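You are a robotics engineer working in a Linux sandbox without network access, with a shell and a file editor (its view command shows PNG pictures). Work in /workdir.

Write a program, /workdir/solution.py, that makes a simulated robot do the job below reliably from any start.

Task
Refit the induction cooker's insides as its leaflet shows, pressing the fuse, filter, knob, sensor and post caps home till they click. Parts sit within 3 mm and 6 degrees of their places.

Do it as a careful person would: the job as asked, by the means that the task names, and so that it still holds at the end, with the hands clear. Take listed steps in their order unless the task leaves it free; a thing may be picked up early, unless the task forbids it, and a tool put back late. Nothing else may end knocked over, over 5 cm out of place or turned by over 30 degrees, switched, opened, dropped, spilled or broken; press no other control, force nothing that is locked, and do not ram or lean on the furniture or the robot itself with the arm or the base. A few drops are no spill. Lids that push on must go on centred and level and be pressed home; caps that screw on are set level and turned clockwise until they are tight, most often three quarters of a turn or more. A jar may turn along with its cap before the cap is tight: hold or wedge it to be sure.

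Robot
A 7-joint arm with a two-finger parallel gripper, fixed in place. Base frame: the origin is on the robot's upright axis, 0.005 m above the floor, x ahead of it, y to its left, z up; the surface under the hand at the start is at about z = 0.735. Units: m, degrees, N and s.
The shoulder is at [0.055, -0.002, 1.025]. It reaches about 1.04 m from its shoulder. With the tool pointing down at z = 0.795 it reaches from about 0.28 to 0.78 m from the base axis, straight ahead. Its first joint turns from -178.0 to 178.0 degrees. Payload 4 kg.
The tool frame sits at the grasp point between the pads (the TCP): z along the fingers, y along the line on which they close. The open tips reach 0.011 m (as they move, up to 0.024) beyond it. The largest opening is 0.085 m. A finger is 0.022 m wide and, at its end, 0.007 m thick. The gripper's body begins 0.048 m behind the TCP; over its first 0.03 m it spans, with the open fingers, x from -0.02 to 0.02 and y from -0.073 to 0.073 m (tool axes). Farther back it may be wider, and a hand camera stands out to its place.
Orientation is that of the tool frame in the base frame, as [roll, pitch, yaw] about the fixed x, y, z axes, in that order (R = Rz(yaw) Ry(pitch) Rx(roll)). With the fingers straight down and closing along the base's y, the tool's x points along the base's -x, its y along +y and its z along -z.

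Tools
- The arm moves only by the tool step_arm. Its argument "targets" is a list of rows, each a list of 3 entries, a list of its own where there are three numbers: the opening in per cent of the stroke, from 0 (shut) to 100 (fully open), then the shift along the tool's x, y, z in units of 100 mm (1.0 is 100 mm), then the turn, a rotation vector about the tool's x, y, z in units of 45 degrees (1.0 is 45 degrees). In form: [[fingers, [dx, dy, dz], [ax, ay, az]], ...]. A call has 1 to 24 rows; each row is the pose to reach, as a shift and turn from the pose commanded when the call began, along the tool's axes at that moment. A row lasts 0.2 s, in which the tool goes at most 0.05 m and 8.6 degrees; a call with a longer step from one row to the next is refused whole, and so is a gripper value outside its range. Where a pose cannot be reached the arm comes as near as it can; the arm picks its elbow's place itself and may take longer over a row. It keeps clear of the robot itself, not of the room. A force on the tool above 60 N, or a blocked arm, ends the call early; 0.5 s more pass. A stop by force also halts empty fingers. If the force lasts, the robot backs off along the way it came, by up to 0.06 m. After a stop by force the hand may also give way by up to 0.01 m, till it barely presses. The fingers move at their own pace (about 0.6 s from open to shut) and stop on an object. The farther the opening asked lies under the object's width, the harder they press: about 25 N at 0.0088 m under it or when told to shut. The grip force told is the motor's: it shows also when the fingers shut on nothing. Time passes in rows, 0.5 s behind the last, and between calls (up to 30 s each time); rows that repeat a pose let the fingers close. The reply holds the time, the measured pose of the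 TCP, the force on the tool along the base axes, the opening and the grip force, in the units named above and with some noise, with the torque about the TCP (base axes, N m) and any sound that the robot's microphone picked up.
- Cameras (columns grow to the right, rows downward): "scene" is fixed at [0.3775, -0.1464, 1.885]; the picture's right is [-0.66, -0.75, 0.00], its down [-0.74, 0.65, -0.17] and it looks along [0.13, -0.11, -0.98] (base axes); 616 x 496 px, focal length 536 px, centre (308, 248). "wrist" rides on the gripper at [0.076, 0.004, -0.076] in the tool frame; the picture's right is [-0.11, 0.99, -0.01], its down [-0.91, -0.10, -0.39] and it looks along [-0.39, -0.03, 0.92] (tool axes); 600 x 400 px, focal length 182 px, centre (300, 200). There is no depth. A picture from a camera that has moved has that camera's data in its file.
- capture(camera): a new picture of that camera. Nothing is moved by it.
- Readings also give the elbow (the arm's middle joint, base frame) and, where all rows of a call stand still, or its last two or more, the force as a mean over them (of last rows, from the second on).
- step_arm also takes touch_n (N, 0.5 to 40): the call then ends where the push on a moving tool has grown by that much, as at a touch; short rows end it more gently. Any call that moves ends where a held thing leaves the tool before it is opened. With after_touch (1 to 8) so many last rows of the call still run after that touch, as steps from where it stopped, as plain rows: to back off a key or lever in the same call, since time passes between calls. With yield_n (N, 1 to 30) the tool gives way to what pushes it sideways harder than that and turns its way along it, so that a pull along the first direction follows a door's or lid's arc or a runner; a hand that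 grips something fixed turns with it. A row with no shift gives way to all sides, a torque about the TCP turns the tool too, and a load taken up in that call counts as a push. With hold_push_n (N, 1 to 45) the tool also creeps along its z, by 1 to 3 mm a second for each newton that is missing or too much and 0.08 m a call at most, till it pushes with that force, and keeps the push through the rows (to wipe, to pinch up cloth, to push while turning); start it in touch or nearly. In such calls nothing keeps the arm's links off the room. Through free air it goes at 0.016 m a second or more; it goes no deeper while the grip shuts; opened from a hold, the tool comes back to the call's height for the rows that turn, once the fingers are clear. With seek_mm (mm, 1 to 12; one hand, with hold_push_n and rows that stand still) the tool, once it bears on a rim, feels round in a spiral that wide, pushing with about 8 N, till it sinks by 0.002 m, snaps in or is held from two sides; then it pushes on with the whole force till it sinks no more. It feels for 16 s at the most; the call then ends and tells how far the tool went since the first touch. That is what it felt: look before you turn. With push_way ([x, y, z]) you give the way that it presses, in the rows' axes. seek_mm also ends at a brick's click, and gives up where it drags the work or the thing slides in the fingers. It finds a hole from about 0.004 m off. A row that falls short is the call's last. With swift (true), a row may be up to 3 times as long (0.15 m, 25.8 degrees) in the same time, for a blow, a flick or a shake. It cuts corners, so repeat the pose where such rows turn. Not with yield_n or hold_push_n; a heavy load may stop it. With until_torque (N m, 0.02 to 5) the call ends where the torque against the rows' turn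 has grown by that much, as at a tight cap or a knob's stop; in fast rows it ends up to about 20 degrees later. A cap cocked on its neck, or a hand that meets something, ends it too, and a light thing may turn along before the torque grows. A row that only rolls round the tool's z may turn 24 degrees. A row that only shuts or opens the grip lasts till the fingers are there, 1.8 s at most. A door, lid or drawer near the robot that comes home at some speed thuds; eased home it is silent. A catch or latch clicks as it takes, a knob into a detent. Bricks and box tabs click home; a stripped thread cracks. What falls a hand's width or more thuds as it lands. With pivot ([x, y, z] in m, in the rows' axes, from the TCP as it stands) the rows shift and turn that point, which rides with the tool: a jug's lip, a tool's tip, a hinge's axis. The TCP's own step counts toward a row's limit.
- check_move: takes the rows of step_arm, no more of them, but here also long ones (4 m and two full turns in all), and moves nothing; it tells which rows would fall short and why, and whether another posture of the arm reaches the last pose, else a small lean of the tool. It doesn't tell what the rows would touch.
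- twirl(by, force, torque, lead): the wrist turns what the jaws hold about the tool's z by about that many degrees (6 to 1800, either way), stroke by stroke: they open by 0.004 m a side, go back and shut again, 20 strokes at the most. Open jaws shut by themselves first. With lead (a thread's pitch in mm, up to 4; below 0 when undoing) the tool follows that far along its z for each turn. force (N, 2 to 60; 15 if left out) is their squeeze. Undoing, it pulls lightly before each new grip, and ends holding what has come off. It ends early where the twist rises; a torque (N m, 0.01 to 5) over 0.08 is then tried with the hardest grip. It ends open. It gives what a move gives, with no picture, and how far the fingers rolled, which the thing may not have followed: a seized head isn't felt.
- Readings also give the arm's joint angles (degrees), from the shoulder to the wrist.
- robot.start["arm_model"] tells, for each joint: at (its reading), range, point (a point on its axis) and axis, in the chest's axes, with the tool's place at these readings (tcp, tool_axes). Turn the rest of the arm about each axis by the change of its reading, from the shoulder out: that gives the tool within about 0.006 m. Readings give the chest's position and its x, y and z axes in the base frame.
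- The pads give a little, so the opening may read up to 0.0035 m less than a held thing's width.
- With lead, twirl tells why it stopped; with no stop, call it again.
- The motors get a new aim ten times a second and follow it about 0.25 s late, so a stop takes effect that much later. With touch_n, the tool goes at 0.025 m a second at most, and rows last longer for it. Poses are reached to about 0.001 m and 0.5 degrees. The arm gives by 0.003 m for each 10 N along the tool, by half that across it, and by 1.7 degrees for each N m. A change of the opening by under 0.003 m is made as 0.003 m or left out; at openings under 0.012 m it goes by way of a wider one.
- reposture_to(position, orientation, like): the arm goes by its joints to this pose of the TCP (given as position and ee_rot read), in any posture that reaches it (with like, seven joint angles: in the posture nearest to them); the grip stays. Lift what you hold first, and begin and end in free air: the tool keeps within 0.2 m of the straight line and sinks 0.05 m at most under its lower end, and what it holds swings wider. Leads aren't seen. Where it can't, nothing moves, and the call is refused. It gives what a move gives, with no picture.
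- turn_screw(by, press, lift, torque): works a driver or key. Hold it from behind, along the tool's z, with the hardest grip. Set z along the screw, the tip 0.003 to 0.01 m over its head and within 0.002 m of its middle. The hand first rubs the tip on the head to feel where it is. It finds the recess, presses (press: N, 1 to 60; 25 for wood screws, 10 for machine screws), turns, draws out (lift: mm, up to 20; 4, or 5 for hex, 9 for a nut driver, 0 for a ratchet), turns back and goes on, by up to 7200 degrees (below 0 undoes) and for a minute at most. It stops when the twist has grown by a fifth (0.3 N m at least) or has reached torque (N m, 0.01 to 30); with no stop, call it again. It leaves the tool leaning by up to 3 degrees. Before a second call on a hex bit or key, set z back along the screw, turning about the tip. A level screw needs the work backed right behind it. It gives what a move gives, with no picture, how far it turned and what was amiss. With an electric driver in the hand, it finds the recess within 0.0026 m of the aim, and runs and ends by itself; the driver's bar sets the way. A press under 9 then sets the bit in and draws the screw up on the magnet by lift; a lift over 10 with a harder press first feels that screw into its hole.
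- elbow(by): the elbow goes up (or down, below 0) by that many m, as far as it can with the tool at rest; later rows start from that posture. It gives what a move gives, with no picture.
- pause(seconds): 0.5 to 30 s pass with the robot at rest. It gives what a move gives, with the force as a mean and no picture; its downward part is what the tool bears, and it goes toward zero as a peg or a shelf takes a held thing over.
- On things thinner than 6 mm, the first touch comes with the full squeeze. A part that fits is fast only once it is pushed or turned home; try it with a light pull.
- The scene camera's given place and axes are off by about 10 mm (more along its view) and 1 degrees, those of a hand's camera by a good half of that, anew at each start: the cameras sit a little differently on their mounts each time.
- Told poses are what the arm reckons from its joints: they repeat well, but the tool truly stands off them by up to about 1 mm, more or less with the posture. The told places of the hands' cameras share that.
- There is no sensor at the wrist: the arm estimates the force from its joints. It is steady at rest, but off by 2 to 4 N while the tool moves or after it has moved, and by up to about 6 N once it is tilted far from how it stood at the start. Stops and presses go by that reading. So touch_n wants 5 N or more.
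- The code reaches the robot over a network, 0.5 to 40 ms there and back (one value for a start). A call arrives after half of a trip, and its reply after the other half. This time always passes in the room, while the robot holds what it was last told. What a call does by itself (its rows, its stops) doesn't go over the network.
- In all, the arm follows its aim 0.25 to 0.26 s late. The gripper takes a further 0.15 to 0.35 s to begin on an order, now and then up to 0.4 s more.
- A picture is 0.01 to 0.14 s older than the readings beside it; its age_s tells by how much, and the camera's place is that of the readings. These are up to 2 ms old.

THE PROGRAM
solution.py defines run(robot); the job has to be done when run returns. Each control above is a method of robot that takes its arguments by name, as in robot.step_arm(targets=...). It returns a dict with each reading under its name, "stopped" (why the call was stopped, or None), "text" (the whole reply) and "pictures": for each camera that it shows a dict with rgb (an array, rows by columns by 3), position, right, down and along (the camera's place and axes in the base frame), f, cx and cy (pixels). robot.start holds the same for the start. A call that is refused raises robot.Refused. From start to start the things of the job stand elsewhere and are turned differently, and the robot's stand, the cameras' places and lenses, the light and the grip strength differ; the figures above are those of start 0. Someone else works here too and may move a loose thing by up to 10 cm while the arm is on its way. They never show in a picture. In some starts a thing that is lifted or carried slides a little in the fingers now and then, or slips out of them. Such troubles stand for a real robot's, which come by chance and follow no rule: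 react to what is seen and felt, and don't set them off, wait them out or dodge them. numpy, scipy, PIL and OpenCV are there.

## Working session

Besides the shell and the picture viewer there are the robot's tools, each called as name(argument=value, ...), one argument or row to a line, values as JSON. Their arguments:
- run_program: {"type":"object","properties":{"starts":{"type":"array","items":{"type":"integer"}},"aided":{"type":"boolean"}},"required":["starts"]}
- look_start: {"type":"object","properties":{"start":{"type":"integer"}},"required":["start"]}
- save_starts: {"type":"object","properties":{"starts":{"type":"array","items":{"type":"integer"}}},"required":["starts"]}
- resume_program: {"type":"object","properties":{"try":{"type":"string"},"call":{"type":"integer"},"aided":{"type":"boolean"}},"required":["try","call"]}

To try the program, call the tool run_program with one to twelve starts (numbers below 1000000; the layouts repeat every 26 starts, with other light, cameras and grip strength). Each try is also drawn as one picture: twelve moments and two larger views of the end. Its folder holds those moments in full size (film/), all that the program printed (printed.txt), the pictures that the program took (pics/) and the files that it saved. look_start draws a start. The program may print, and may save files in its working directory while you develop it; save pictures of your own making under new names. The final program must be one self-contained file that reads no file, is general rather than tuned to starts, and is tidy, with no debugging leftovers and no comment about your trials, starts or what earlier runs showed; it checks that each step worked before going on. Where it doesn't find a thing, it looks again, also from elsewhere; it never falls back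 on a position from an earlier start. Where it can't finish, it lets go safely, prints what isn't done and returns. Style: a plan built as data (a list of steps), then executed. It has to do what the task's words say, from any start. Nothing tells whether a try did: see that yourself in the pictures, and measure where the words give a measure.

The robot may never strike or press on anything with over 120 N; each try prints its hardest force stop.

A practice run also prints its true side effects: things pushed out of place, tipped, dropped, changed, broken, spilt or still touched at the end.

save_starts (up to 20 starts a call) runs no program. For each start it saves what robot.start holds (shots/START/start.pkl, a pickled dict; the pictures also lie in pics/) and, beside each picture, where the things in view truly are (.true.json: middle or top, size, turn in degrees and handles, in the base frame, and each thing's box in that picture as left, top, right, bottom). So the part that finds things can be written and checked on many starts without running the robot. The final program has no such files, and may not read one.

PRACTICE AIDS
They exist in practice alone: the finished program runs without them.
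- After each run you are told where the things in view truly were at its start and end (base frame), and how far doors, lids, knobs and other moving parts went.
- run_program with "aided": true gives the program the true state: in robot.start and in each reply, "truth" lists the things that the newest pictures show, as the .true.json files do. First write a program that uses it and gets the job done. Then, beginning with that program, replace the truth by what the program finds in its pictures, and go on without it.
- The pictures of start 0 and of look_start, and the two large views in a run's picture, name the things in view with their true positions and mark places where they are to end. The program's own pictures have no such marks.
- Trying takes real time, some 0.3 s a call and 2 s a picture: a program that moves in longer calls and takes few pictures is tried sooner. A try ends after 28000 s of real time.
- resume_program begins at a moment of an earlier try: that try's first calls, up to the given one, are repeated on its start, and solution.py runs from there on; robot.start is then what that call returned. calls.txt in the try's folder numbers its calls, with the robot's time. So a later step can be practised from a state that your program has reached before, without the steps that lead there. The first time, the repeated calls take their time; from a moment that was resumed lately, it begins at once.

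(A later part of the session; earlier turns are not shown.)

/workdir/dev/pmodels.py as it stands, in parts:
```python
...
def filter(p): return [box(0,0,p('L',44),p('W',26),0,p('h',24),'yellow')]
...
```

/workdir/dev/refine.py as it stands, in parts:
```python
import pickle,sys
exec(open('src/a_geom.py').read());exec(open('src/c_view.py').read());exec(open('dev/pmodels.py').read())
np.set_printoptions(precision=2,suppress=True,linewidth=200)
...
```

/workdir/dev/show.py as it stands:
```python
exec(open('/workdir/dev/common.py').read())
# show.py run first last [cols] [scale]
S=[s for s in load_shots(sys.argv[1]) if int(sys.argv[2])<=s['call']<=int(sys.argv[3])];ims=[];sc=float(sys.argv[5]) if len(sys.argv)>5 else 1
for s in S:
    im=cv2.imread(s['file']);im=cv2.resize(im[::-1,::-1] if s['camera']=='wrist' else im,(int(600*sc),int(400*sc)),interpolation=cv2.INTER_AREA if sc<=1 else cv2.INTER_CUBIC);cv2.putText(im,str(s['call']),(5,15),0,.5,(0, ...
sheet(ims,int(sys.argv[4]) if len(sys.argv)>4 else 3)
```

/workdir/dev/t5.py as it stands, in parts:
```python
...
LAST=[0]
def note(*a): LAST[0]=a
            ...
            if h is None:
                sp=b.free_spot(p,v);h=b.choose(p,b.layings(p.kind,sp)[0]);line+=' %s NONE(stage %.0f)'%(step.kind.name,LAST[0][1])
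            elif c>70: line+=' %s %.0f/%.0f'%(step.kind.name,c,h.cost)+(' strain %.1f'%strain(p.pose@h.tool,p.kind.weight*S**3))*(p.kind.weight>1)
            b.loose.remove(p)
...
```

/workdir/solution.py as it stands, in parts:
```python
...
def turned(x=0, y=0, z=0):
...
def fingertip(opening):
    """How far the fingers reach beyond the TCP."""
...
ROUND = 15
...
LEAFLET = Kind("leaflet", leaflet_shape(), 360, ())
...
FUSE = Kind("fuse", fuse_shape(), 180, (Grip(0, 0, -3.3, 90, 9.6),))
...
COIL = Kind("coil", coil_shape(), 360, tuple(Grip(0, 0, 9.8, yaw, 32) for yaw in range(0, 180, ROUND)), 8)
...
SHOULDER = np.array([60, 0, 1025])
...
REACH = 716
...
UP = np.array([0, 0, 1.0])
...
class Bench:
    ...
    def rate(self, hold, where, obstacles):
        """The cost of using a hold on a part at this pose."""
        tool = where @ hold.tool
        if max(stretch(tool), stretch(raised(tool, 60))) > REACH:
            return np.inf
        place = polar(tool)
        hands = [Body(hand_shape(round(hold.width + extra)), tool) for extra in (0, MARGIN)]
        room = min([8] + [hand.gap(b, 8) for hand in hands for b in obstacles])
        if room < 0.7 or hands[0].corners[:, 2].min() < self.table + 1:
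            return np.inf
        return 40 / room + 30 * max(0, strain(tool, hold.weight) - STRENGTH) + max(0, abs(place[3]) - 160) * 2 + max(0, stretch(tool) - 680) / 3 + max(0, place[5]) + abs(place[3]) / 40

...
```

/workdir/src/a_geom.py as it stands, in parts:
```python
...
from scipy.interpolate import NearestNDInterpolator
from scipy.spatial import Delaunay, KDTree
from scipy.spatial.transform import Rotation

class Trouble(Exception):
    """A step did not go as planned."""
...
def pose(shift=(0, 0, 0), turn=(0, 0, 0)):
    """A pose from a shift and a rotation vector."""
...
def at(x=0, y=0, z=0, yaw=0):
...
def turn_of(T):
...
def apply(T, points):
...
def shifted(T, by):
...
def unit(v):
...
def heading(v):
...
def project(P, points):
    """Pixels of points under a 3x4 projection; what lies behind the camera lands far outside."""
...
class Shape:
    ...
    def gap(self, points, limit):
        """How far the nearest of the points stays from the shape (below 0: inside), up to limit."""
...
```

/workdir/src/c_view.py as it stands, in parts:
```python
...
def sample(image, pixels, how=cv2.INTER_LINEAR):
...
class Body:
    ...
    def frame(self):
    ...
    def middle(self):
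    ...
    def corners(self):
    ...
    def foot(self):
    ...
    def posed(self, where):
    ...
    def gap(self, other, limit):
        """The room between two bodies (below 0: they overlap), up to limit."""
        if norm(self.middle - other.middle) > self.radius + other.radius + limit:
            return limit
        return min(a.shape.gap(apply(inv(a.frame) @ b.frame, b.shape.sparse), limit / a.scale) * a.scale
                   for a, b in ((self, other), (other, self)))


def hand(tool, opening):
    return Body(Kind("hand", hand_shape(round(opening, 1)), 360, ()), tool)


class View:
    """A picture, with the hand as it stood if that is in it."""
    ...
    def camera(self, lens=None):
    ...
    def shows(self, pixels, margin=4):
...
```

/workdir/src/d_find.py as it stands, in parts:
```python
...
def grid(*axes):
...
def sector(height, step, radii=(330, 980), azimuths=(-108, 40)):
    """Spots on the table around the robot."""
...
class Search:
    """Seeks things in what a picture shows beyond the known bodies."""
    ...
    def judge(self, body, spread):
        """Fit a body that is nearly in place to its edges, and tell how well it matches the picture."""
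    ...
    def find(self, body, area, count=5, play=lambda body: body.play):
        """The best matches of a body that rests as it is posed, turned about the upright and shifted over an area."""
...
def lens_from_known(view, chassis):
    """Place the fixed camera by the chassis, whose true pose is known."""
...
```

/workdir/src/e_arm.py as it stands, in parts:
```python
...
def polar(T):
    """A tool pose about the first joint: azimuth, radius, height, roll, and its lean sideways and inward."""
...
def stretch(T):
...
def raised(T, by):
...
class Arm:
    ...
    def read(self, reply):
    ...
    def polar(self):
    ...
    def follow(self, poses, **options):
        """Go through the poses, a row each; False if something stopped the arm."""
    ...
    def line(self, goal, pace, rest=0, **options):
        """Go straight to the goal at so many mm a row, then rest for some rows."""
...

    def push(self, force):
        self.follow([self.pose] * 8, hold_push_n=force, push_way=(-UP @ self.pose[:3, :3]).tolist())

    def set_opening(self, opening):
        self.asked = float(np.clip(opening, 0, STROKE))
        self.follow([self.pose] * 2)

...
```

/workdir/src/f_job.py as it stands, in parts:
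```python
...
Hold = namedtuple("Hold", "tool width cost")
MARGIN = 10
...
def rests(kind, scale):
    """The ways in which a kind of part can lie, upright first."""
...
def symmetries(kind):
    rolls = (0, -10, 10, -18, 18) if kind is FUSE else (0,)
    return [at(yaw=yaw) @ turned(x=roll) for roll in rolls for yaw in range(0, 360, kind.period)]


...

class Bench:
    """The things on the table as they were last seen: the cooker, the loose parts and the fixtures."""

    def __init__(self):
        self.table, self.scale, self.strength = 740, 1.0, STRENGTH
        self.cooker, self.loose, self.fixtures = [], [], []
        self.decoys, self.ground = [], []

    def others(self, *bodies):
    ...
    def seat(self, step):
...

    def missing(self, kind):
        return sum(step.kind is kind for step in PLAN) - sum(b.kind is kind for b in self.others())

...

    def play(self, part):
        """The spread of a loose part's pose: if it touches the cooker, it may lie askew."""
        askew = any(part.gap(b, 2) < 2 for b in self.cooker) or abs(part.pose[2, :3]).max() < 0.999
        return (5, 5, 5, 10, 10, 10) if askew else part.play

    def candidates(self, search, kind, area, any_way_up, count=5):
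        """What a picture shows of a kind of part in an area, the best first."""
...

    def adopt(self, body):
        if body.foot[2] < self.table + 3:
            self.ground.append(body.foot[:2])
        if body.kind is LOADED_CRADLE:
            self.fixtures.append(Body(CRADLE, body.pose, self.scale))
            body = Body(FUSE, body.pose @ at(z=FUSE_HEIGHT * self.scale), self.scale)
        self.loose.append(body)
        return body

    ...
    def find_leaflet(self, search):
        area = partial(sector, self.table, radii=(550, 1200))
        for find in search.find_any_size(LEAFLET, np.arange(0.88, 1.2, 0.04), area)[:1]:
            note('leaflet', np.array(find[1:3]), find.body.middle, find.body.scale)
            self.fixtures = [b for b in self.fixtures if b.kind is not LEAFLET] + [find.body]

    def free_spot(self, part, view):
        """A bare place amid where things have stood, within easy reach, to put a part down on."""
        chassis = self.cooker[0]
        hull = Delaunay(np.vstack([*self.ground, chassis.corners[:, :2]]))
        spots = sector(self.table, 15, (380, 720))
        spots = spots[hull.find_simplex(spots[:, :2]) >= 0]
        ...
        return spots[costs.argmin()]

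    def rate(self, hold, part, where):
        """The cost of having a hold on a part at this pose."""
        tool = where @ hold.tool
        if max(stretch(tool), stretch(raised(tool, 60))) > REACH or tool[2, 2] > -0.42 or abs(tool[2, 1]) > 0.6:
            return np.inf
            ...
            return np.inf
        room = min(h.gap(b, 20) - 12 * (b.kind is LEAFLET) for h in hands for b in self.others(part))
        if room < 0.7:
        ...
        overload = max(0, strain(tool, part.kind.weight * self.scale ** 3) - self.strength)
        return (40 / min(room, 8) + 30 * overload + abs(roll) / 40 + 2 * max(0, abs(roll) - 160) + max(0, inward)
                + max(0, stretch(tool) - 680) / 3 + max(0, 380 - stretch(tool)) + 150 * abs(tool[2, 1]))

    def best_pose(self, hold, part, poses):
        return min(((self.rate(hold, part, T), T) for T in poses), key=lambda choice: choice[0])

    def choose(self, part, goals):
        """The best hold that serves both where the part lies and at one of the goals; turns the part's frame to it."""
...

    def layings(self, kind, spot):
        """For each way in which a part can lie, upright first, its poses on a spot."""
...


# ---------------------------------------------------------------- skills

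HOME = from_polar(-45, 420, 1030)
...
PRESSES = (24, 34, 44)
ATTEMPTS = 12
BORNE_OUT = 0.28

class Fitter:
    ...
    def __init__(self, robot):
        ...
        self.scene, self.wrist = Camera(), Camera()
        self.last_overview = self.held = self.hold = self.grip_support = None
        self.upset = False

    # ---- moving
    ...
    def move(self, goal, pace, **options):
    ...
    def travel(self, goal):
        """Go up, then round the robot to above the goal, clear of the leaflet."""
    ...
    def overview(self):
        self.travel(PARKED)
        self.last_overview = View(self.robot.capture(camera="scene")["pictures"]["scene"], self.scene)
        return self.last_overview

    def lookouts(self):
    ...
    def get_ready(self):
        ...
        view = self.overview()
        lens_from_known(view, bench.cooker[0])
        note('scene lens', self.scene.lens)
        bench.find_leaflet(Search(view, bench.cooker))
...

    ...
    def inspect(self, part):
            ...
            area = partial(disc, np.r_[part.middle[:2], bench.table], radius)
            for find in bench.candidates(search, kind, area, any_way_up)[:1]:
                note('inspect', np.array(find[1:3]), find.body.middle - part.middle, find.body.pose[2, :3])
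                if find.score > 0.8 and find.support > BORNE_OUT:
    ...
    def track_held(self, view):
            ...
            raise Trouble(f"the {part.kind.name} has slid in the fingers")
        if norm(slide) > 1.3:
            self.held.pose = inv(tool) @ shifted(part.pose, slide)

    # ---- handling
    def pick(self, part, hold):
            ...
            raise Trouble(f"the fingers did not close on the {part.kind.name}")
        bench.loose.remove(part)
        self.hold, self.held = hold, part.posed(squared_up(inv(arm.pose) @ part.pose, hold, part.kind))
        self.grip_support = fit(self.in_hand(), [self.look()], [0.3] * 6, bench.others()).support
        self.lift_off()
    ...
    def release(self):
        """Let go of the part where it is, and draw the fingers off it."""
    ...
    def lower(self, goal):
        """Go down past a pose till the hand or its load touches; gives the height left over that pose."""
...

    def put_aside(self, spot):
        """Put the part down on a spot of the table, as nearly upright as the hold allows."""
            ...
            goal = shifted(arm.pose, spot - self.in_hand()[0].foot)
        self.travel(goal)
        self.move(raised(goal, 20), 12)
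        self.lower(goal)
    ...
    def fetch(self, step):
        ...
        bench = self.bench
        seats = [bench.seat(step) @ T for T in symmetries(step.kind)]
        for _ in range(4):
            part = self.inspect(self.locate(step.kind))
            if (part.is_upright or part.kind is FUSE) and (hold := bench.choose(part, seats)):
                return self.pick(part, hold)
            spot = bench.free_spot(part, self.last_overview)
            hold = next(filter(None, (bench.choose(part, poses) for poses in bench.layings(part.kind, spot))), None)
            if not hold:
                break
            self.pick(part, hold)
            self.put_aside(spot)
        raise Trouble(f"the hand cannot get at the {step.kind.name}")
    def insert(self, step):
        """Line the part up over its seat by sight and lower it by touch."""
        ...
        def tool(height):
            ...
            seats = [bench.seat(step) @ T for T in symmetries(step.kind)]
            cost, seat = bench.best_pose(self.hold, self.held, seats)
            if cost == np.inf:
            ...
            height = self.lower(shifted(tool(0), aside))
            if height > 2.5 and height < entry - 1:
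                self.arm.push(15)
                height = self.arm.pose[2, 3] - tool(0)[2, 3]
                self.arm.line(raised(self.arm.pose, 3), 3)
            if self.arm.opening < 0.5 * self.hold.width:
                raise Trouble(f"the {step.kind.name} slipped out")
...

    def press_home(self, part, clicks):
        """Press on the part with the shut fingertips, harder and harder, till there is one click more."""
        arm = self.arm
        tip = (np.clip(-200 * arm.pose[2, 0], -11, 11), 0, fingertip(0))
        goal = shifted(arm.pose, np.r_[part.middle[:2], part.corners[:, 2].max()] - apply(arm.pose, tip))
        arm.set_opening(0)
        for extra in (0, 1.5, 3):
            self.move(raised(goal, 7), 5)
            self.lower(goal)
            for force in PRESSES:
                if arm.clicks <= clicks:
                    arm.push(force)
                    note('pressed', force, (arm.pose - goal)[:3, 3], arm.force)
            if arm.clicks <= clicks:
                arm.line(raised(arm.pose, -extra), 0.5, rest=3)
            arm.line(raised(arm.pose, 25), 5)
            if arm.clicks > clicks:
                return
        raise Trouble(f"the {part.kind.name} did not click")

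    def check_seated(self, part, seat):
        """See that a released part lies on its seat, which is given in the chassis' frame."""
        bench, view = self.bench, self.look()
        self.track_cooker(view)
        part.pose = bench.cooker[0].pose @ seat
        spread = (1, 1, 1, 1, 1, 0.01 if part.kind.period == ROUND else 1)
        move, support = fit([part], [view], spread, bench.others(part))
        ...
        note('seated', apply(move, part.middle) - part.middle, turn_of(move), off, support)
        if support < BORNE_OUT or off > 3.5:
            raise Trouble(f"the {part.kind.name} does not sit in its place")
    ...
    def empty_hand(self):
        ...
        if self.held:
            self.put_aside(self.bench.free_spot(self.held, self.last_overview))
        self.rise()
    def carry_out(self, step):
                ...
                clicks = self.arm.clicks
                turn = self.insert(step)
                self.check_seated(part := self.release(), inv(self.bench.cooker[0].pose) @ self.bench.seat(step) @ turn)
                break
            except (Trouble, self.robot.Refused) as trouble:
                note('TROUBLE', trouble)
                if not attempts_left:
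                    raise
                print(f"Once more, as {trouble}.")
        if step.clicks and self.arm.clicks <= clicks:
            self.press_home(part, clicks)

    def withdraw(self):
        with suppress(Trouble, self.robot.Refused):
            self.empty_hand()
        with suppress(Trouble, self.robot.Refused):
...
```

View /workdir/v/a.png

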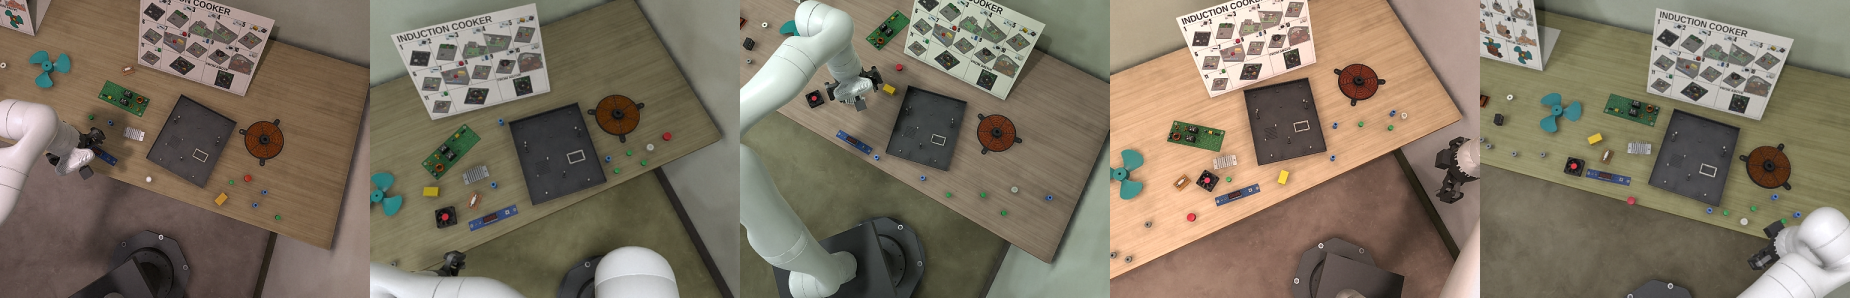

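```bash
cd /workdir && export OMP_NUM_THREADS=1 && python3 - <<'E'
s=open('src/f_job.py').read()
s=s.replace("max(stretch(tool), stretch(raised(tool, 60))) > REACH","max(stretch(tool), stretch(raised(tool, 40)) - 5) > REACH")
s=s.replace("room = min(h.gap(b, 20) - 12 * (b.kind is LEAFLET) for h in hands for b in self.others(part))","room = min(h.gap(b, 20) - 12 if b.kind is LEAFLET else h.gap(b, 8) for h in hands for b in self.others(part))")
s=s.replace("40 / min(room, 8)","40 / room").replace("(0, -10, 10, -18, 18)","(0, -10, 10, -18, 18, -23, 23)")
open('src/f_job.py','w').write(s)
s=open('src/c_view.py').read()
a=s.index('        if norm(self.middle - other.middle) >');b=s.index('def hand(')
s=s[:a]+'''        apart = cdist(*(apply(b.frame, b.shape.centres) for b in (self, other)))
        if (apart > np.add.outer(self.shape.radii * self.scale, other.shape.radii * other.scale) + limit).all():
            return limit
        return min(a.shape.gap(apply(inv(a.frame) @ b.frame, b.shape.sparse), limit / a.scale) * a.scale
                   for a, b in ((self, other), (other, self)))


'''+s[b:]
open('src/c_view.py','w').write(s)
s=open('src/a_geom.py').read()
s=s.replace("from scipy.spatial.transform","from scipy.spatial.distance import cdist\nfrom scipy.spatial.transform")
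open('src/a_geom.py','w').write(s)
E
sed -i "s/line+=' %s NONE(stage %.0f)'%(step.kind.name,LAST\[0\]\[1\])/line+=' %s NONE(stage %.0f)'%(step.kind.name,LAST[0][1])+str(SP)/; s/sp=b.free_spot(p,v);/sp=b.free_spot(p,v);SP=LAST[0];/" dev/t5.py; (python3 dev/t5.py 2 8 23 > /tmp/a.txt & python3 -m cProfile -s tottime dev/t5.py 11 24 | head -16 > /tmp/b.txt; wait; cat /tmp/a.txt /tmp/b.txt)
```

```text
2: fuse 163/30 12s
8: power board NONE(stage 57)('spot', array([ 390., -375.,  734.]), np.float64(-0.0), np.float32(0.34739518)) 15s
23: fuse 91/0 coil NONE(stage 58)('spot', array([ 510., -465.,  748.]), np.float64(-0.0), np.float32(0.3736907)) 21s
11: power board NONE(stage inf)('spot', array([ 345., -465.,  731.]), np.float64(-0.0), np.float32(0.44436353)) fuse 92/30 18s
24: power board NONE(stage 32)('spot', array([ 135., -555.,  747.]), np.float64(-72.66815143763463), np.float32(0.7870581)) fuse 94/36 15s
         13974052 function calls (13862225 primitive calls) in 33.207 seconds

   Ordered by: internal time

   ncalls  tottime  percall  cumtime  percall filename:lineno(function)
  1597349    8.385    0.000    8.385    0.000 {method 'reduce' of 'numpy.ufunc' objects}
    52600    7.620    0.000   15.705    0.000 a_geom.py:166(gap)
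   510864    3.582    0.000    3.646    0.000 a_geom.py:51(apply)
     3546    2.334    0.001    2.334    0.001 {remap}
1599/1150    2.260    0.001    5.095    0.004 d_find.py:105(likeness)
   196342    0.931    0.000   23.347    0.000 c_view.py:77(gap)
   525934    0.761    0.000    0.761    0.000 c_view.py:34(frame)
   196342    0.587    0.000    0.587    0.000 {built-in method scipy.spatial._distance_pybind.cdist_euclidean}
   196342    0.370    0.000    1.144    0.000 distance.py:2793(cdist)
```

```bash
cd /workdir && export OMP_NUM_THREADS=1 && python3 - <<'E'
s=open('src/f_job.py').read()
a=s.index('    def free_spot(');b=s.index('    def rate(')
s=s[:a]+'''    def room(self, part, view):
        """A function that tells how far points on the table are from anything but this part."""
        xs = ys = np.arange(-1200, 1200, 4)
        cells, search = grid(xs, ys, [self.table]), Search(view, self.others())
        pixels = project(view.camera(), cells).reshape(len(ys), -1, 2)
        strange = norm(sample(search.unexplained, pixels) * (0.6, 1, 1), axis=2) > 0.2
        taken = strange & (sample(search.background, pixels)[..., 3] > 9e4) | ~view.shows(pixels)
        taken = cv2.morphologyEx(np.uint8(taken), cv2.MORPH_OPEN, np.ones((3, 3)))
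        for body in self.others(part):
            cv2.fillConvexPoly(taken, cv2.convexHull(np.int32((body.corners[:, :2] - xs[0]) / 4)), 1)
        distances = 4 * cv2.distanceTransform(1 - taken, cv2.DIST_L2, 3)
        return lambda points: sample(distances, (points[..., :2] - xs[0]) / 4)

    def layings(self, part, view):
        """For each way in which a part can lie, upright first: poses for it on the bare table, amid the other things."""
        room, spots = self.room(part, view), sector(self.table, 10, (380, 800))
        spots = spots[Delaunay(np.vstack(self.ground)).find_simplex(spots[:, :2]) >= 0]
        effort = abs(norm((spots - SHOULDER)[:, :2], axis=1) - 560) / 10 + norm(spots - self.cooker[0].foot, axis=1) / 30

        def laid(body):
            return shifted(body.pose, spots[np.argmin(
                effort + 600 / np.clip(room(spots[:, None] + apply(body.frame, body.shape.sparse[::3])).min(1), 1, 60))])

        return [[laid(body.posed(at(yaw=yaw) @ body.pose)) @ T for yaw in range(0, 360, 15)
                 for T in symmetries(part.kind._replace(period=max(part.kind.period, 90)))[:1 if body.is_upright else 4]]
                for body in rests(part.kind, self.scale)]

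'''+s[b:]
a=s.index('    def layings(self, kind, spot)');b=s.index('\n# ---------------------------------------------------------------- skills')
s=s[:a]+s[b:]
s=s.replace('''        if body.foot[2] < self.table + 3:
            self.ground.append(body.foot[:2])
''','''        self.mark_ground(body)
''').replace('''    def adopt(''','''    def mark_ground(self, body):
        """Where something has stood, there is table."""
        self.ground.append(body.corners[body.corners[:, 2] < self.table + 8, :2])

    def adopt(''').replace('''if b.kind is not LEAFLET] + [find.body]
''','''if b.kind is not LEAFLET] + [find.body]
            self.mark_ground(find.body)
''').replace('''        lens_from_known(view, bench.cooker[0])
''','''        bench.mark_ground(bench.cooker[0])
        lens_from_known(view, bench.cooker[0])
''')
a=s.index('    def put_aside(');b=s.index('        self.travel(goal)\n        self.move(raised(goal, 20), 12)')
s=s[:a]+'''    def put_aside(self, layings):
        """Put the part down on the table, as nearly upright as the hold allows."""
        arm = self.arm
        choices = (self.bench.best_pose(self.hold, self.held, poses) for poses in layings)
        goal = next((T @ inv(self.held.pose) for cost, T in choices if cost < np.inf), None)
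        if goal is None:
            raise Trouble(f"there is no room to put the {self.held.kind.name} down")
        note('aside', polar(goal), (goal @ self.held.pose)[2, :3])
'''+s[b:]
s=s.replace('''            spot = bench.free_spot(part, self.last_overview)
            hold = next(filter(None, (bench.choose(part, poses) for poses in bench.layings(part.kind, spot))), None)
''','''            layings = bench.layings(part, self.overview())
            hold = next(filter(None, (bench.choose(part, poses) for poses in layings)), None)
''').replace("self.put_aside(spot)","self.put_aside(layings)").replace("self.put_aside(self.bench.free_spot(self.held, self.last_overview))","self.put_aside(self.bench.layings(self.held, self.overview()))")
s=s.replace('''        self.last_overview = View(self.robot.capture(camera="scene")["pictures"]["scene"], self.scene)
        return self.last_overview
''','''        return View(self.robot.capture(camera="scene")["pictures"]["scene"], self.scene)
''').replace("self.last_overview = self.held","self.held")
open('src/f_job.py','w').write(s)
s=open('dev/t5.py').read()
a=s.index("                sp=");b=s.index("            elif c>70")
s=s[:a]+'''                L=b.layings(p,v)[0];h=b.choose(p,L);line+=' %s NONE(stage %.0f)'%(step.kind.name,LAST[0][1])
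                if h:
                    p.pose=b.best_pose(h,p,L)[1];line+=' r%.0f gap %.0f'%(norm((p.foot-SHOULDER)[:2]),min(p.gap(o,50) for o in b.others(p)));b.choose(p,[b.seat(step)@T for T in symmetries(step.kind)]);line+=' then %.0f'%LAST[0][1]
'''+s[b:]
open('dev/t5.py','w').write(s)
E
(python3 dev/t5.py 8 23 > /tmp/a.txt & python3 dev/t5.py 11 24 > /tmp/b.txt; wait; cat /tmp/a.txt /tmp/b.txt)
```

```text
8: power board NONE(stage 40) r774 gap 36 then inf 15s
23: fuse 91/0 coil NONE(stage 42) r752 gap 24 then 197 17s
11: power board NONE(stage 66) r668 gap 12 then 21 fuse 92/30 16s
24: power board NONE(stage 31) r748 gap 7 then inf fuse 94/36 13s
```

```bash
cd /workdir && export OMP_NUM_THREADS=1 && python3 - <<'E'
s=open('src/f_job.py').read()
a=s.index('    def layings(');b=s.index('    def rate(')
new='''    def layings(self, step, part, view):
        """Lists of poses for a part on the bare table: those from which it can go to its seat, then one for each rest."""
        room, spots = self.room(part, view), sector(self.table, 10, (380, 800))
        spots = spots[Delaunay(np.vstack(self.ground)).find_simplex(spots[:, :2]) >= 0]
        effort = ((norm((spots - SHOULDER)[:, :2], axis=1) - 540) / 25) ** 2 + norm(spots - self.cooker[0].foot, axis=1) / 30

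        def laid(rest):
            for body in (rest.posed(at(yaw=yaw) @ rest.pose) for yaw in range(0, 360, 15)):
                clear = room(spots[:, None] + apply(body.frame, body.shape.sparse[::3])).min(1)
                best = np.argmin(effort + 600 / np.clip(clear - 4, 1, 60))
                if clear[best] > 6:
                    turns = range(0, 1 if rest.is_upright else 360, max(part.kind.period, 90))
                    yield from (shifted(body.pose, spots[best]) @ at(yaw=turn) for turn in turns)

        lists, seated = [list(laid(rest)) for rest in rests(part.kind, self.scale)], part.posed(self.seat(step))
        hold = self.choose(seated, self.seats(step))
        handy = [T for T in lists[0] if hold and any(self.rate(hold, part, T @ turn) < 60 for turn in symmetries(part.kind))]
        return [handy, *lists]

'''
s=s[:a]+s[b:]
i=s.index('\n# ---------------------------------------------------------------- skills')
s=s[:i]+new+s[i:]
s=s.replace('''    def missing(''','''    def seats(self, step):
        return [self.seat(step) @ turn for turn in symmetries(step.kind)]

    def missing(''').replace('''            seats = [bench.seat(step) @ T for T in symmetries(step.kind)]
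''','').replace('''        seats = [bench.seat(step) @ T for T in symmetries(step.kind)]
''','').replace("bench.choose(part, seats)","bench.choose(part, bench.seats(step))").replace("self.held, seats)","self.held, bench.seats(step))")
s=s.replace("for T in poses), key=lambda choice: choice[0])","for T in poses), key=lambda choice: choice[0], default=(np.inf, None))")
s=s.replace("bench.layings(part,","bench.layings(step, part,").replace("bench.layings(self.held,","bench.layings(self.step, self.held,").replace("        self.upset = False\n        for attempts","        self.step, self.upset = step, False\n        for attempts").replace("self.held = self.hold =","self.step = self.held = self.hold =")
open('src/f_job.py','w').write(s)
s=open('dev/t5.py').read()
s=s.replace("L=b.layings(p,v)[0];h=b.choose(p,L);","LL=b.layings(step,p,v);line+=str([len(x) for x in LL]);L=LL[0] if b.choose(p,LL[0]) else LL[1];h=b.choose(p,L);")
open('dev/t5.py','w').write(s)
E
(python3 dev/t5.py 8 23 > /tmp/a.txt & python3 dev/t5.py 11 24 > /tmp/b.txt; wait; cat /tmp/a.txt /tmp/b.txt); cat src/*.py dev/hooks.py > solution.py; python3 -m pyflakes solution.py 2>&1 | head
```

```text
8:[0, 20] power board NONE(stage 40) r765 gap 32 then inf 15s
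23: fuse 91/0[1, 24] coil NONE(stage 153) r674 gap 13 then 23 17s
11:[24, 24] power board NONE(stage 66) r648 gap 17 then 21 fuse 92/30 17s
24:[10, 24] power board NONE(stage 31) r623 gap -1 then 32 fuse 94/36 13s
python3.13: No module named pyflakes
```

run_program(
  starts=[1,2],
  aided=true,
)

```text
start 1: the program ran to its end; ended at 89 s after 39 calls; force stops 0; side effects: wc board is still touched; picture: runs/011_start1/film.png
truly, at the start (base frame, m): cooker chassis middle [0.38, -0.457, 0.772], turned -134.0 degrees; power board middle [0.679, -0.336, 0.755], turned 69.0 degrees; heat sink middle [0.556, -0.315, 0.753], turned -154.0 degrees; cooling fan middle [0.601, -0.133, 0.75], turned 42.0 degrees; display board middle [0.46, -0.208, 0.75], turned -156.0 degrees; induction coil middle [0.16, -0.695, 0.75], turned 58.0 degrees; blue sleeve middle [0.169, -0.473, 0.755], turned 160.0 degrees; blue sleeve middle [-0.011, -0.606, 0.755], turned -60.0 degrees; blue sleeve middle [0.029, -0.545, 0.755], turned 8.0 degrees; ceramic fuse middle [0.066, -0.515, 0.754], turned 102.0 degrees; mains filter middle [0.475, -0.264, 0.753], turned 50.0 degrees; red dial knob middle [0.614, -0.264, 0.748], turned 117.0 degrees; heat sensor middle [0.119, -0.434, 0.75], turned -104.0 degrees; green post cap middle [0.53, -0.247, 0.748], turned -170.0 degrees; green post cap middle [0.307, -0.265, 0.748], turned 34.0 degrees; green post cap middle [0.163, -0.392, 0.748], turned -149.0 degrees
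truly, at the end (base frame, m): cooker chassis middle [0.38, -0.457, 0.772], turned -134.0 degrees; power board middle [0.679, -0.336, 0.755], turned 69.0 degrees; heat sink middle [0.556, -0.315, 0.753], turned -154.0 degrees; cooling fan middle [0.601, -0.133, 0.75], turned 42.0 degrees; display board middle [0.46, -0.208, 0.75], turned -156.0 degrees; induction coil middle [0.16, -0.695, 0.75], turned 58.0 degrees; blue sleeve middle [0.169, -0.473, 0.755], turned 160.0 degrees; blue sleeve middle [-0.011, -0.606, 0.755], turned -60.0 degrees; blue sleeve middle [0.029, -0.545, 0.755], turned 8.0 degrees; ceramic fuse middle [0.066, -0.515, 0.754], turned 102.0 degrees; mains filter middle [0.475, -0.264, 0.753], turned 50.0 degrees; red dial knob middle [0.614, -0.264, 0.748], turned 117.0 degrees; heat sensor middle [0.119, -0.434, 0.75], turned -104.0 degrees; green post cap middle [0.53, -0.247, 0.748], turned -170.0 degrees; green post cap middle [0.307, -0.265, 0.748], turned 34.0 degrees; green post cap middle [0.163, -0.392, 0.748], turned -149.0 degrees
turn self.pick(part, hold)
           ~~~~~~~~~^^^^^^^^^^^^
  File "solution.py", line 1386, in pick
    self.hold, self.held = hold, part.posed(squared_up(inv(arm.pose) @ part.pose, hold, part.kind))
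                                            ^^^^^^^^^^
NameError: name 'squared_up' is not defined

start 2: the program ran to its end; ended at 92 s after 40 calls; force stops 0; side effects: wc board is still touched; picture: runs/011_start2/film.png
truly, at the start (base frame, m): cooker chassis middle [0.409, -0.522, 0.779], turned -149.0 degrees; power board middle [0.681, -0.389, 0.763], turned -146.0 degrees; heat sink middle [0.541, -0.353, 0.762], turned -136.0 degrees; cooling fan middle [0.661, -0.154, 0.759], turned 110.0 degrees; display board middle [0.547, -0.211, 0.759], turned -153.0 degrees; induction coil middle [0.284, -0.743, 0.759], turned 127.0 degrees; blue sleeve middle [0.097, -0.59, 0.763], turned -160.0 degrees; blue sleeve middle [0.618, -0.302, 0.763], turned 84.0 degrees; blue sleeve middle [0.118, -0.643, 0.763], turned 155.0 degrees; ceramic fuse middle [0.772, -0.458, 0.762], turned -102.0 degrees; mains filter middle [0.177, -0.5, 0.761], turned -76.0 degrees; red dial knob middle [0.189, -0.622, 0.757], turned 174.0 degrees; heat sensor middle [0.368, -0.318, 0.759], turned 7.0 degrees; green post cap middle [0.207, -0.564, 0.757], turned -4.0 degrees; green post cap middle [0.02, -0.637, 0.757], turned 137.0 degrees; green post cap middle [0.678, -0.249, 0.757], turned -94.0 degrees
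truly, at the end (base frame, m): cooker chassis middle [0.409, -0.522, 0.779], turned -149.0 degrees; power board middle [0.681, -0.389, 0.763], turned -146.0 degrees; heat sink middle [0.541, -0.353, 0.762], turned -136.0 degrees; cooling fan middle [0.661, -0.154, 0.759], turned 110.0 degrees; display board middle [0.547, -0.211, 0.759], turned -153.0 degrees; induction coil middle [0.284, -0.743, 0.759], turned 127.0 degrees; blue sleeve middle [0.097, -0.59, 0.763], turned -160.0 degrees; blue sleeve middle [0.618, -0.302, 0.763], turned 84.0 degrees; blue sleeve middle [0.118, -0.643, 0.763], turned 155.0 degrees; ceramic fuse middle [0.772, -0.458, 0.762], turned -102.0 degrees; mains filter middle [0.177, -0.5, 0.761], turned -76.0 degrees; red dial knob middle [0.189, -0.622, 0.757], turned 174.0 degrees; heat sensor middle [0.368, -0.318, 0.759], turned 7.0 degrees; green post cap middle [0.207, -0.564, 0.757], turned -4.0 degrees; green post cap middle [0.02, -0.637, 0.757], turned 137.0 degrees; fuse rest middle [0.772, -0.458, 0.756], turned 78.0 degrees
turn self.pick(part, hold)
           ~~~~~~~~~^^^^^^^^^^^^
  File "solution.py", line 1386, in pick
    self.hold, self.held = hold, part.posed(squared_up(inv(arm.pose) @ part.pose, hold, part.kind))
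                                            ^^^^^^^^^^
NameError: name 'squared_up' is not defined
```

```bash
cd /workdir && export OMP_NUM_THREADS=1 && python3 - <<'E'
s=open('src/f_job.py').read()
s=s.replace('''class Bench:''','''def squared_up(where, hold, kind):
    """A part's pose in the tool frame once the closing pads have centred it and laid its faces flat."""
    if kind.period != ROUND and kind is not COIL:
        tip = at(z=fingertip(hold.width))
        where = tip @ turned(*np.degrees(np.cross((where @ hold.tool)[:3, 1], (0, 1, 0)))) @ inv(tip) @ where
    return shifted(where, (0, -apply(where @ hold.tool, fingertip(hold.width) * UP)[1], 0))


class Bench:''')
open('src/f_job.py','w').write(s)
E
cat > dev/lint.py <<'E'
import ast,builtins,sys,symtable,re
src=open(sys.argv[1]).read();top=symtable.symtable(src,'s','exec');G={s.get_name() for s in top.get_symbols() if s.is_assigned() or s.is_imported() or s.is_namespace()};used=set()
def walk(t):
    for s in t.get_symbols():
        if s.is_referenced() and (s.is_global() or t is top):
            used.add(s.get_name())
            if s.get_name() not in G and not hasattr(builtins,s.get_name()): print('undefined',s.get_name(),t.get_name())
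    for c in t.get_children(): walk(c)
walk(top);print('unused',sorted(G-used))
T=ast.parse(src);defs={n.name for n in ast.walk(T) if isinstance(n,ast.FunctionDef)}|{n.attr for n in ast.walk(T) if isinstance(n,ast.Attribute) and isinstance(n.ctx,ast.Store)}
loads={n.attr for n in ast.walk(T) if isinstance(n,ast.Attribute) and isinstance(n.ctx,ast.Load)}|{n.id for n in ast.walk(T) if isinstance(n,ast.Name)}
print('no such attr',{n.attr for n in ast.walk(T) if isinstance(n,ast.Attribute) and ast.unparse(n.value) in('self','bench','arm','self.bench','self.arm','view','search','part','body') and n.attr not in defs},'unused attr',defs-loads)
E
cat > dev/build.sh <<'E'
cd /workdir; cat src/*.py dev/hooks.py > solution.py; python3 dev/lint.py solution.py
E
sh dev/build.sh; cut -c1-150 runs/011_start2/log.txt | tr -s ' '
```

```text
unused ['KDTree', 'NAMES']
no such attr set() unused attr {'__getattr__'}
[3 4] rough [0.87 0.64] [ 405.02 -522.44 769.69] 0.990
[3 6] leaflet [0.71 0.44] [ 662.2 -709.17 880.82] 1.080
[21 10] calibration [ 4.09 2.58 -4.9 0.33 0.01 0.33] [ 408.98 -521.41 749.73] [ 0.19 0.02 -149.32] 0.963 0.549
[24 11] scene lens [15. 0.72 18.93 0.28 -0.86 -1.02]
[24 13] leaflet [0.72 0.36] [ 663.39 -699.3 885.43] 1.040
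[24 14] survey coil [0.87 0.5 ] [ 285.27 -741.87 758.2 ] [ 0. -0. 1.]
[24 14] survey power board [0.85 0.69] [ 681.24 -388.91 762.88] [-0. 0. 1.]
[24 19] survey display board [0.87 0.85] [ 547.68 -210.92 758.88] [-0. -0. 1.]
[24 19] survey fan [0.79 0.79] [ 661.67 -153.27 758.31] [ 0. -0. 1.]
[24 19] survey filter [0.76 0.68] [ 177.96 -500.37 761.19] [ 0. -0. 1.]
[24 20] survey fuse [0.75 0.75] [ 772.45 -457.73 758.41] [ 0. -0. 1.]
[24 22] survey heat sink [0.79 0.82] [ 541.99 -353.11 761.72] [ 0. -0. 1.]
[24 22] survey knob [0.86 0.75] [ 190.18 -621.41 756.85] [-0. 0. 1.]
[24 22] survey sleeve [0.67 0.81] [ 119.79 -642.42 763.12] [-0. 0. 1.]
[24 22] survey sleeve [0.69 0.78] [ 99.41 -589.45 763.12] [-0. -0. 1.]
[24 22] survey sleeve [0.68 0.76] [ 618.81 -301.75 763.12] [-0. -0. 1.]
[24 22] survey post cap [0.84 0.77] [ 678.52 -248.87 756.85] [ 0. -0. 1.]
[24 22] survey post cap [0.86 0.73] [ 21.75 -636.16 756.85] [0. 0. 1.]
[24 22] survey post cap [0.84 0.7 ] [ 208.24 -564.66 756.85] [0. 0. 1.]
[24 22] survey heat sensor [0.86 0.72] [ 368.07 -318.3 758.4 ] [-0. -0. 1.]
[24 22] ===== power board
[29 23] inspect [0.8 0.55] [-0.07 -0.13 0.03] [-0. -0. 1.]
[29 23] hold 31.041 (np.float64(28.9007079700053), 18) [-32.32 711.91 787.79 -23.9 -2.43 -5.49]
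[33 23] track [ 680.84 -389.13 762.93] 0.494
[36 23] track [ 681.02 -389.03 763. ] 0.475
[39 23] track [ 681.04 -389.06 763.07] 0.459
[40 23] width 28.800 28.901
[40 23] Traceback (most recent call last):
 File "solution.py", line 1611, in run
 try: _run(Spy(robot))
 ~~~~^^^^^^^^^^^^
 File "solution.py", line 1567, in run
 fitter.carry_out(steps[0])
 ~~~~~~~~~~~~~~~~^^^^^^^^^^
 File "solution.py", line 1541, in carry_out
 self.fetch(step)
 ~~~~~~~~~~^^^^^^
 File "solution.py", line 1447, in fetch
 return self.pick(part, hold)
 ~~~~~~~~~^^^^^^^^^^^^
 File "solution.py", line 1386, in pick
 self.hold, self.held = hold, part.posed(squared_up(inv(arm.pose) @ part.pose, hold, part.kind))
 ^^^^^^^^^^
NameError: name 'squared_up' is not defined
```

run_program(
  starts=[2],
  aided=true,
)

```text
start 2: the program ran to its end; ended at 257 s after 160 calls; force stops 0; side effects: none; picture: runs/012_start2/film.png
truly, at the start (base frame, m): cooker chassis middle [0.409, -0.522, 0.779], turned -149.0 degrees; power board middle [0.681, -0.389, 0.763], turned -146.0 degrees; heat sink middle [0.541, -0.353, 0.762], turned -136.0 degrees; cooling fan middle [0.661, -0.154, 0.759], turned 110.0 degrees; display board middle [0.547, -0.211, 0.759], turned -153.0 degrees; induction coil middle [0.284, -0.743, 0.759], turned 127.0 degrees; blue sleeve middle [0.097, -0.59, 0.763], turned -160.0 degrees; blue sleeve middle [0.618, -0.302, 0.763], turned 84.0 degrees; blue sleeve middle [0.118, -0.643, 0.763], turned 155.0 degrees; ceramic fuse middle [0.772, -0.458, 0.762], turned -102.0 degrees; mains filter middle [0.177, -0.5, 0.761], turned -76.0 degrees; red dial knob middle [0.189, -0.622, 0.757], turned 174.0 degrees; heat sensor middle [0.368, -0.318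, 0.759], turned 7.0 degrees; green post cap middle [0.207, -0.564, 0.757], turned -4.0 degrees; green post cap middle [0.02, -0.637, 0.757], turned 137.0 degrees; green post cap middle [0.678, -0.249, 0.757], turned -94.0 degrees
truly, at the end (base frame, m): cooker chassis middle [0.409, -0.522, 0.779], turned -149.0 degrees; power board middle [0.452, -0.596, 0.777], turned -149.0 degrees; heat sink middle [0.502, -0.585, 0.778], turned -149.0 degrees; cooling fan middle [0.661, -0.154, 0.759], turned 110.0 degrees; display board middle [0.547, -0.211, 0.759], turned -153.0 degrees; induction coil middle [0.284, -0.743, 0.759], turned 127.0 degrees; blue sleeve middle [0.097, -0.59, 0.763], turned -160.0 degrees; blue sleeve middle [0.618, -0.302, 0.763], turned 84.0 degrees; blue sleeve middle [0.118, -0.643, 0.763], turned 155.0 degrees; ceramic fuse middle [0.397, -0.61, 0.777], turned -149.0 degrees; mains filter middle [0.177, -0.5, 0.761], turned -76.0 degrees; red dial knob middle [0.189, -0.622, 0.757], turned 174.0 degrees; heat sensor middle [0.368, -0.318, 0.759], turned 7.0 degrees; green post cap middle [0.207, -0.564, 0.757], turned -4.0 degrees; green post cap middle [0.02, -0.637, 0.757], turned 137.0 degrees; green post cap middle [0.678, -0.249, 0.757], turned -94.0 degrees
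Stopped, as the fuse did not click. Not done: fuse, filter, fan, display board, knob, sleeve, sleeve, sleeve, coil, heat sensor, post cap, post cap, post cap.
```

```bash
cd /workdir && export OMP_NUM_THREADS=1 && sed -n '/===== fuse/,$p' runs/012_start2/log.txt | cut -c1-150 | tr -s ' '; python3 dev/show.py runs/012_start2 118 140 3 1
```

```text
[92 25] ===== fuse
[97 25] inspect [0.72 0.45] [-0.67 -0.08 -4.04] [ 0. -0. 1.]
[97 26] hold 162.025 (np.float64(9.257583953895265), 30) [-32.53 837.69 784.47 -73.6 -22.48 -26.24]
[100 26] track [ 771.71 -458.25 762.69] 0.717
[103 26] track [ 771.41 -458.48 763.56] 0.668
[106 26] track [ 771.42 -458.5 763.01] 0.646
[107 26] width 9.600 9.258
[115 26] held -1.283 1.770 0.473 0.437 9.600 (array([-0.24, -0.62, -0.6 ]), 5)
[115 26] cooker [ 0.16 -0.12 0.27] 0.001 0.609
[118 26] held -1.165 1.794 0.518 0.437 9.600 (array([-0.74, -0.43, -1.81]), 6)
[118 27] cooker [-0.42 -0.06 0.02] -0.035 0.588
[121 27] >> step_arm {'touch_n': 8} stopped in row 11: {}
[122 27] lowered [0.55 0.05 3.94] 1.500
[128 27] cooker [0.17 0.18 0.03] 0.011 0.582
[128 27] seated [ 1.41 -0.26 2.62] [ 0.41 -0.66 -0.74] 3.311 0.766
[132 27] >> step_arm {'touch_n': 8} stopped in row 10: {}
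[133 27] lowered [ 0.73 -0. 3.87] 1.000
[134 27] pressed 24 [ 0.33 -0.4 1.67] [-3.5 9.4 24.7]
[135 27] pressed 34 [ 0.43 -0.4 1.57] [-5.4 13.3 34. ]
[136 27] pressed 44 [ 0.53 -0.5 1.47] [-7.4 17.4 43.5]
[141 27] >> step_arm {'touch_n': 8} stopped in row 6: {}
[142 27] lowered [-0.07 0.7 1.87] 0.700
[143 27] pressed 24 [0.03 0.6 1.47] [-3.8 10.2 24.5]
[144 27] pressed 34 [0.13 0.6 1.37] [-5.7 14.2 33.9]
[145 27] pressed 44 [0.53 0.5 1.17] [-7.8 18.1 43.3]
[150 27] >> step_arm {'touch_n': 8} stopped in row 6: {}
[151 27] lowered [0.43 0.9 1.67] -3.300
[152 27] pressed 24 [0.63 0.7 1.17] [-2.1 13.3 24.5]
[153 27] pressed 34 [0.73 0.6 1.17] [-4.1 17.5 33.9]
[154 27] pressed 44 [0.73 0.7 1.37] [-7.3 20.5 43.8]
```

View /workdir/v/a.png

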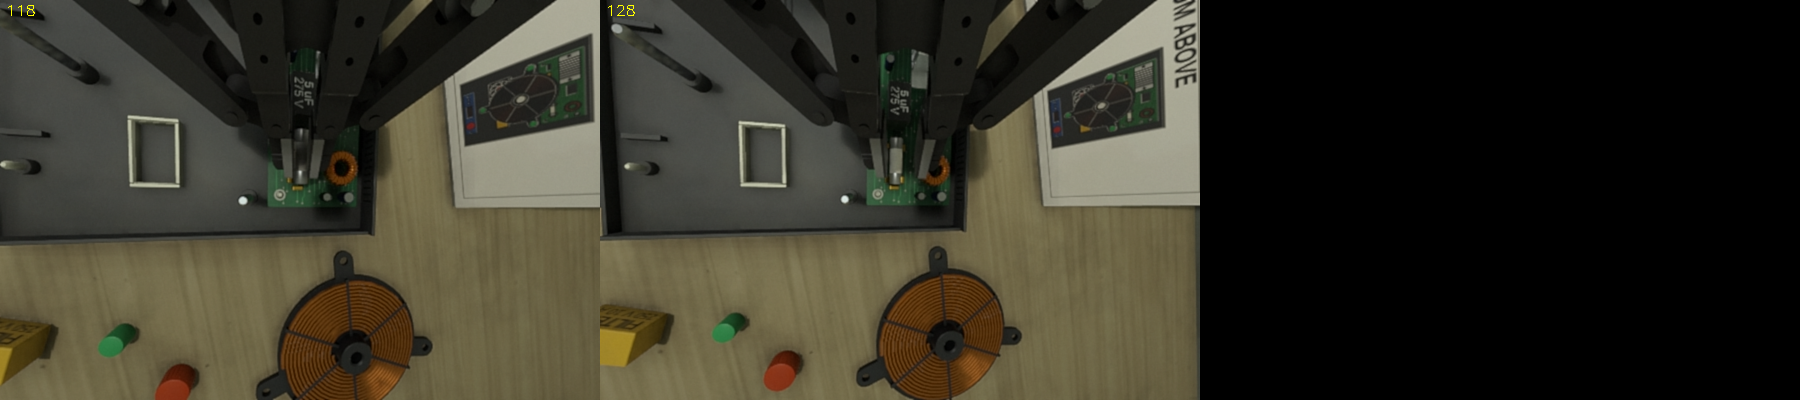

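```bash
cd /workdir && export OMP_NUM_THREADS=1 && python3 - <<'E'
s=open('src/f_job.py').read()
s=s.replace('''        askew = any(part.gap(b, 2) < 2 for b in self.cooker) or abs(part.pose[2, :3]).max() < 0.999
        return (5, 5, 5, 10, 10, 10) if askew else part.play''','''        return (5, 5, 5, 10, 10, 10) if self.is_on_cooker(part) else part.play''').replace('''    def play(self, part):''','''    def is_on_cooker(self, part):
        return any(part.gap(b, 3) < 3 for b in self.cooker)

    def play(self, part):''')
s=s.replace('''        if norm(slide) > 1.3:
            self.held.pose = inv(tool) @ shifted(part.pose, slide)
''','''        across = unit(np.cross(part.middle - view.eye, tool[:3, 1]))
        likely = np.square(SLIDE_SPREAD) * across
        self.held.pose = inv(tool) @ shifted(part.pose, likely * (slide @ across) / (likely @ across + SIGHT_ERROR ** 2))
''').replace("ATTEMPTS = 12\n","SLIDE_SPREAD = (0.5, 0.5, 1.2)\nSIGHT_ERROR = 0.35\nATTEMPTS = 12\n")
s=s.replace('''            for find in bench.candidates(search, kind, area, any_way_up)[:1]:
''','''            finds = bench.candidates(search, kind, area, any_way_up)[:1]
            finds += [search.judge(part, bench.play(part))] if bench.is_on_cooker(part) else []
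            for find in sorted(finds, key=lambda f: -f.score)[:1]:
''')
s=s.replace('''            if height > 2.5 and height < entry - 1:
                self.arm.push(15)
                height = self.arm.pose[2, 3] - tool(0)[2, 3]
                self.arm.line(raised(self.arm.pose, 3), 3)
''','''            if 2.5 < height < entry - 1:
                self.arm.push(10, rub=1.5)
                height = self.arm.pose[2, 3] - tool(0)[2, 3]
                note('rubbed', (self.arm.pose - tool(0))[:3, 3], self.arm.force)
                self.arm.line(raised(self.arm.pose, 2.5), 3)
''')
a=s.index('    def press_home(');b=s.index('    def check_seated(')
s=s[:a]+'''    def press_home(self, part, clicks):
        """Press on the part with the shut fingertips, harder and harder, till there is one click more."""
        arm, bench = self.arm, self.bench
        goal = bench.pressing(part, arm.pose)
        arm.set_opening(0)
        if norm(turn_of(inv(arm.pose) @ goal)) > 3:
            self.travel(goal)
        for rub in (0, 1.5, 2.5):
            self.move(raised(goal, 9), 6)
            self.lower(goal)
            if rub:
                arm.push(10, rub)
            for force in PRESSES:
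                if arm.clicks <= clicks:
                    arm.push(force)
                    note('pressed', force, (arm.pose - goal)[:3, 3], arm.force)
            if arm.clicks <= clicks:
                arm.line(raised(arm.pose, -rub), 0.5, rest=3)
            arm.line(raised(arm.pose, 25), 5)
            if arm.clicks > clicks:
                return
        bench.cooker.remove(part)
        bench.loose.append(part)
        raise Trouble(f"the {part.kind.name} did not click")

'''+s[b:]
s=s.replace('''    def layings(''','''    def pressing(self, part, tool):
        """The pose of the shut hand on top of a part: upright if it can be, and turned little from this tool pose."""
        choices = []
        for lean in range(-42, 43, 6):
            tip = turned(x=180) @ turned(y=lean) @ at(11 * np.sign(lean), 0, -fingertip(0))
            for turn in range(-180, 180, 180 if part.kind is FUSE else 30):
                top = at(*part.middle[:2], part.corners[:, 2].max(), heading(tool[:, 0]) + turn)
                choices.append((self.rate(Hold(tip, 0, 0), part, top) + abs(lean) + abs(turn) / 10, top @ tip))
        note('pressing', min(c[0] for c in choices))
        cost, goal = min(choices, key=lambda choice: choice[0])
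        if cost == np.inf:
            raise Trouble(f"the fingers cannot get at the {part.kind.name}")
        return goal

    def layings(''')
s=s.replace('''                break
            except (Trouble''','''                if step.clicks and self.arm.clicks <= clicks:
                    self.press_home(part, clicks)
                self.bench.loose.remove(part)
                self.bench.cooker.append(part)
                return
            except (Trouble''').replace('''        if step.clicks and self.arm.clicks <= clicks:
            self.press_home(part, clicks)

    def withdraw''','''
    def withdraw''').replace('''        bench.cooker.remove(part)
        bench.loose.append(part)
''','').replace('''        bench.loose.remove(part)
        bench.cooker.append(part)
''','')
s=s.replace('''                turn = self.insert(step)
                self.check_seated(part := self.release(), inv(self.bench.cooker[0].pose) @ self.bench.seat(step) @ turn)
                if step.clicks and self.arm.clicks <= clicks:
                    self.press_home(part, clicks)
''','''                turn = self.insert(step)
                self.check_seated(step, part := self.release(), turn, 3.5 + 2 * step.clicks)
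                if step.clicks and self.arm.clicks <= clicks:
                    self.press_home(part, clicks)
                    self.arm.set_opening(self.hold.width + MARGIN)
                    self.check_seated(step, part, turn, 3.5)
''').replace("def check_seated(self, part, seat):","def check_seated(self, step, part, turn, tolerance):").replace("lies on its seat, which is given in the chassis' frame.","lies on its seat.").replace("part.pose = bench.cooker[0].pose @ seat","part.pose = bench.seat(step) @ turn").replace("off > 3.5","off > tolerance")
s=s.replace("arm.line(raised(arm.pose, 25), 5)","arm.line(raised(arm.pose, 30), 5)")
open('src/f_job.py','w').write(s)
s=open('src/e_arm.py').read()
a=s.index('    def push(');b=s.index('    def set_opening(')
s=s[:a]+'''    def push(self, force, rub=0):
        """Push straight down, rubbing to and fro along the pads by so much."""
        way = at(yaw=heading(self.pose[:, 0]))[:3, 0]
        swings = np.r_[np.zeros(8), np.sin(np.linspace(0, 2 * np.pi, 16 if rub else 0))]
        self.follow([shifted(self.pose, rub * swing * way) for swing in swings],
                    hold_push_n=force, push_way=(-UP @ self.pose[:3, :3]).tolist())

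'''+s[b:]
open('src/e_arm.py','w').write(s)
s=open('src/a_geom.py').read()
s=s.replace("Delaunay, KDTree","Delaunay")
open('src/a_geom.py','w').write(s)
E
sh dev/build.sh; sed -n '/def carry_out/,/def withdraw/p' src/f_job.py
```

```text
unused ['NAMES']
no such attr set() unused attr {'__getattr__'}
    def carry_out(self, step):
        self.step, self.upset = step, False
        for attempts_left in range(ATTEMPTS)[::-1]:
            try:
                self.empty_hand()
                self.fetch(step)
                clicks = self.arm.clicks
                turn = self.insert(step)
                self.check_seated(step, part := self.release(), turn, 3.5 + 2 * step.clicks)
                if step.clicks and self.arm.clicks <= clicks:
                    self.press_home(part, clicks)
                    self.arm.set_opening(self.hold.width + MARGIN)
                    self.check_seated(step, part, turn, 3.5)
                self.bench.loose.remove(part)
                self.bench.cooker.append(part)
                return
            except (Trouble, self.robot.Refused) as trouble:
                note('TROUBLE', trouble)
                if not attempts_left:
                    raise
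                print(f"Once more, as {trouble}.")

    def withdraw(self):
```

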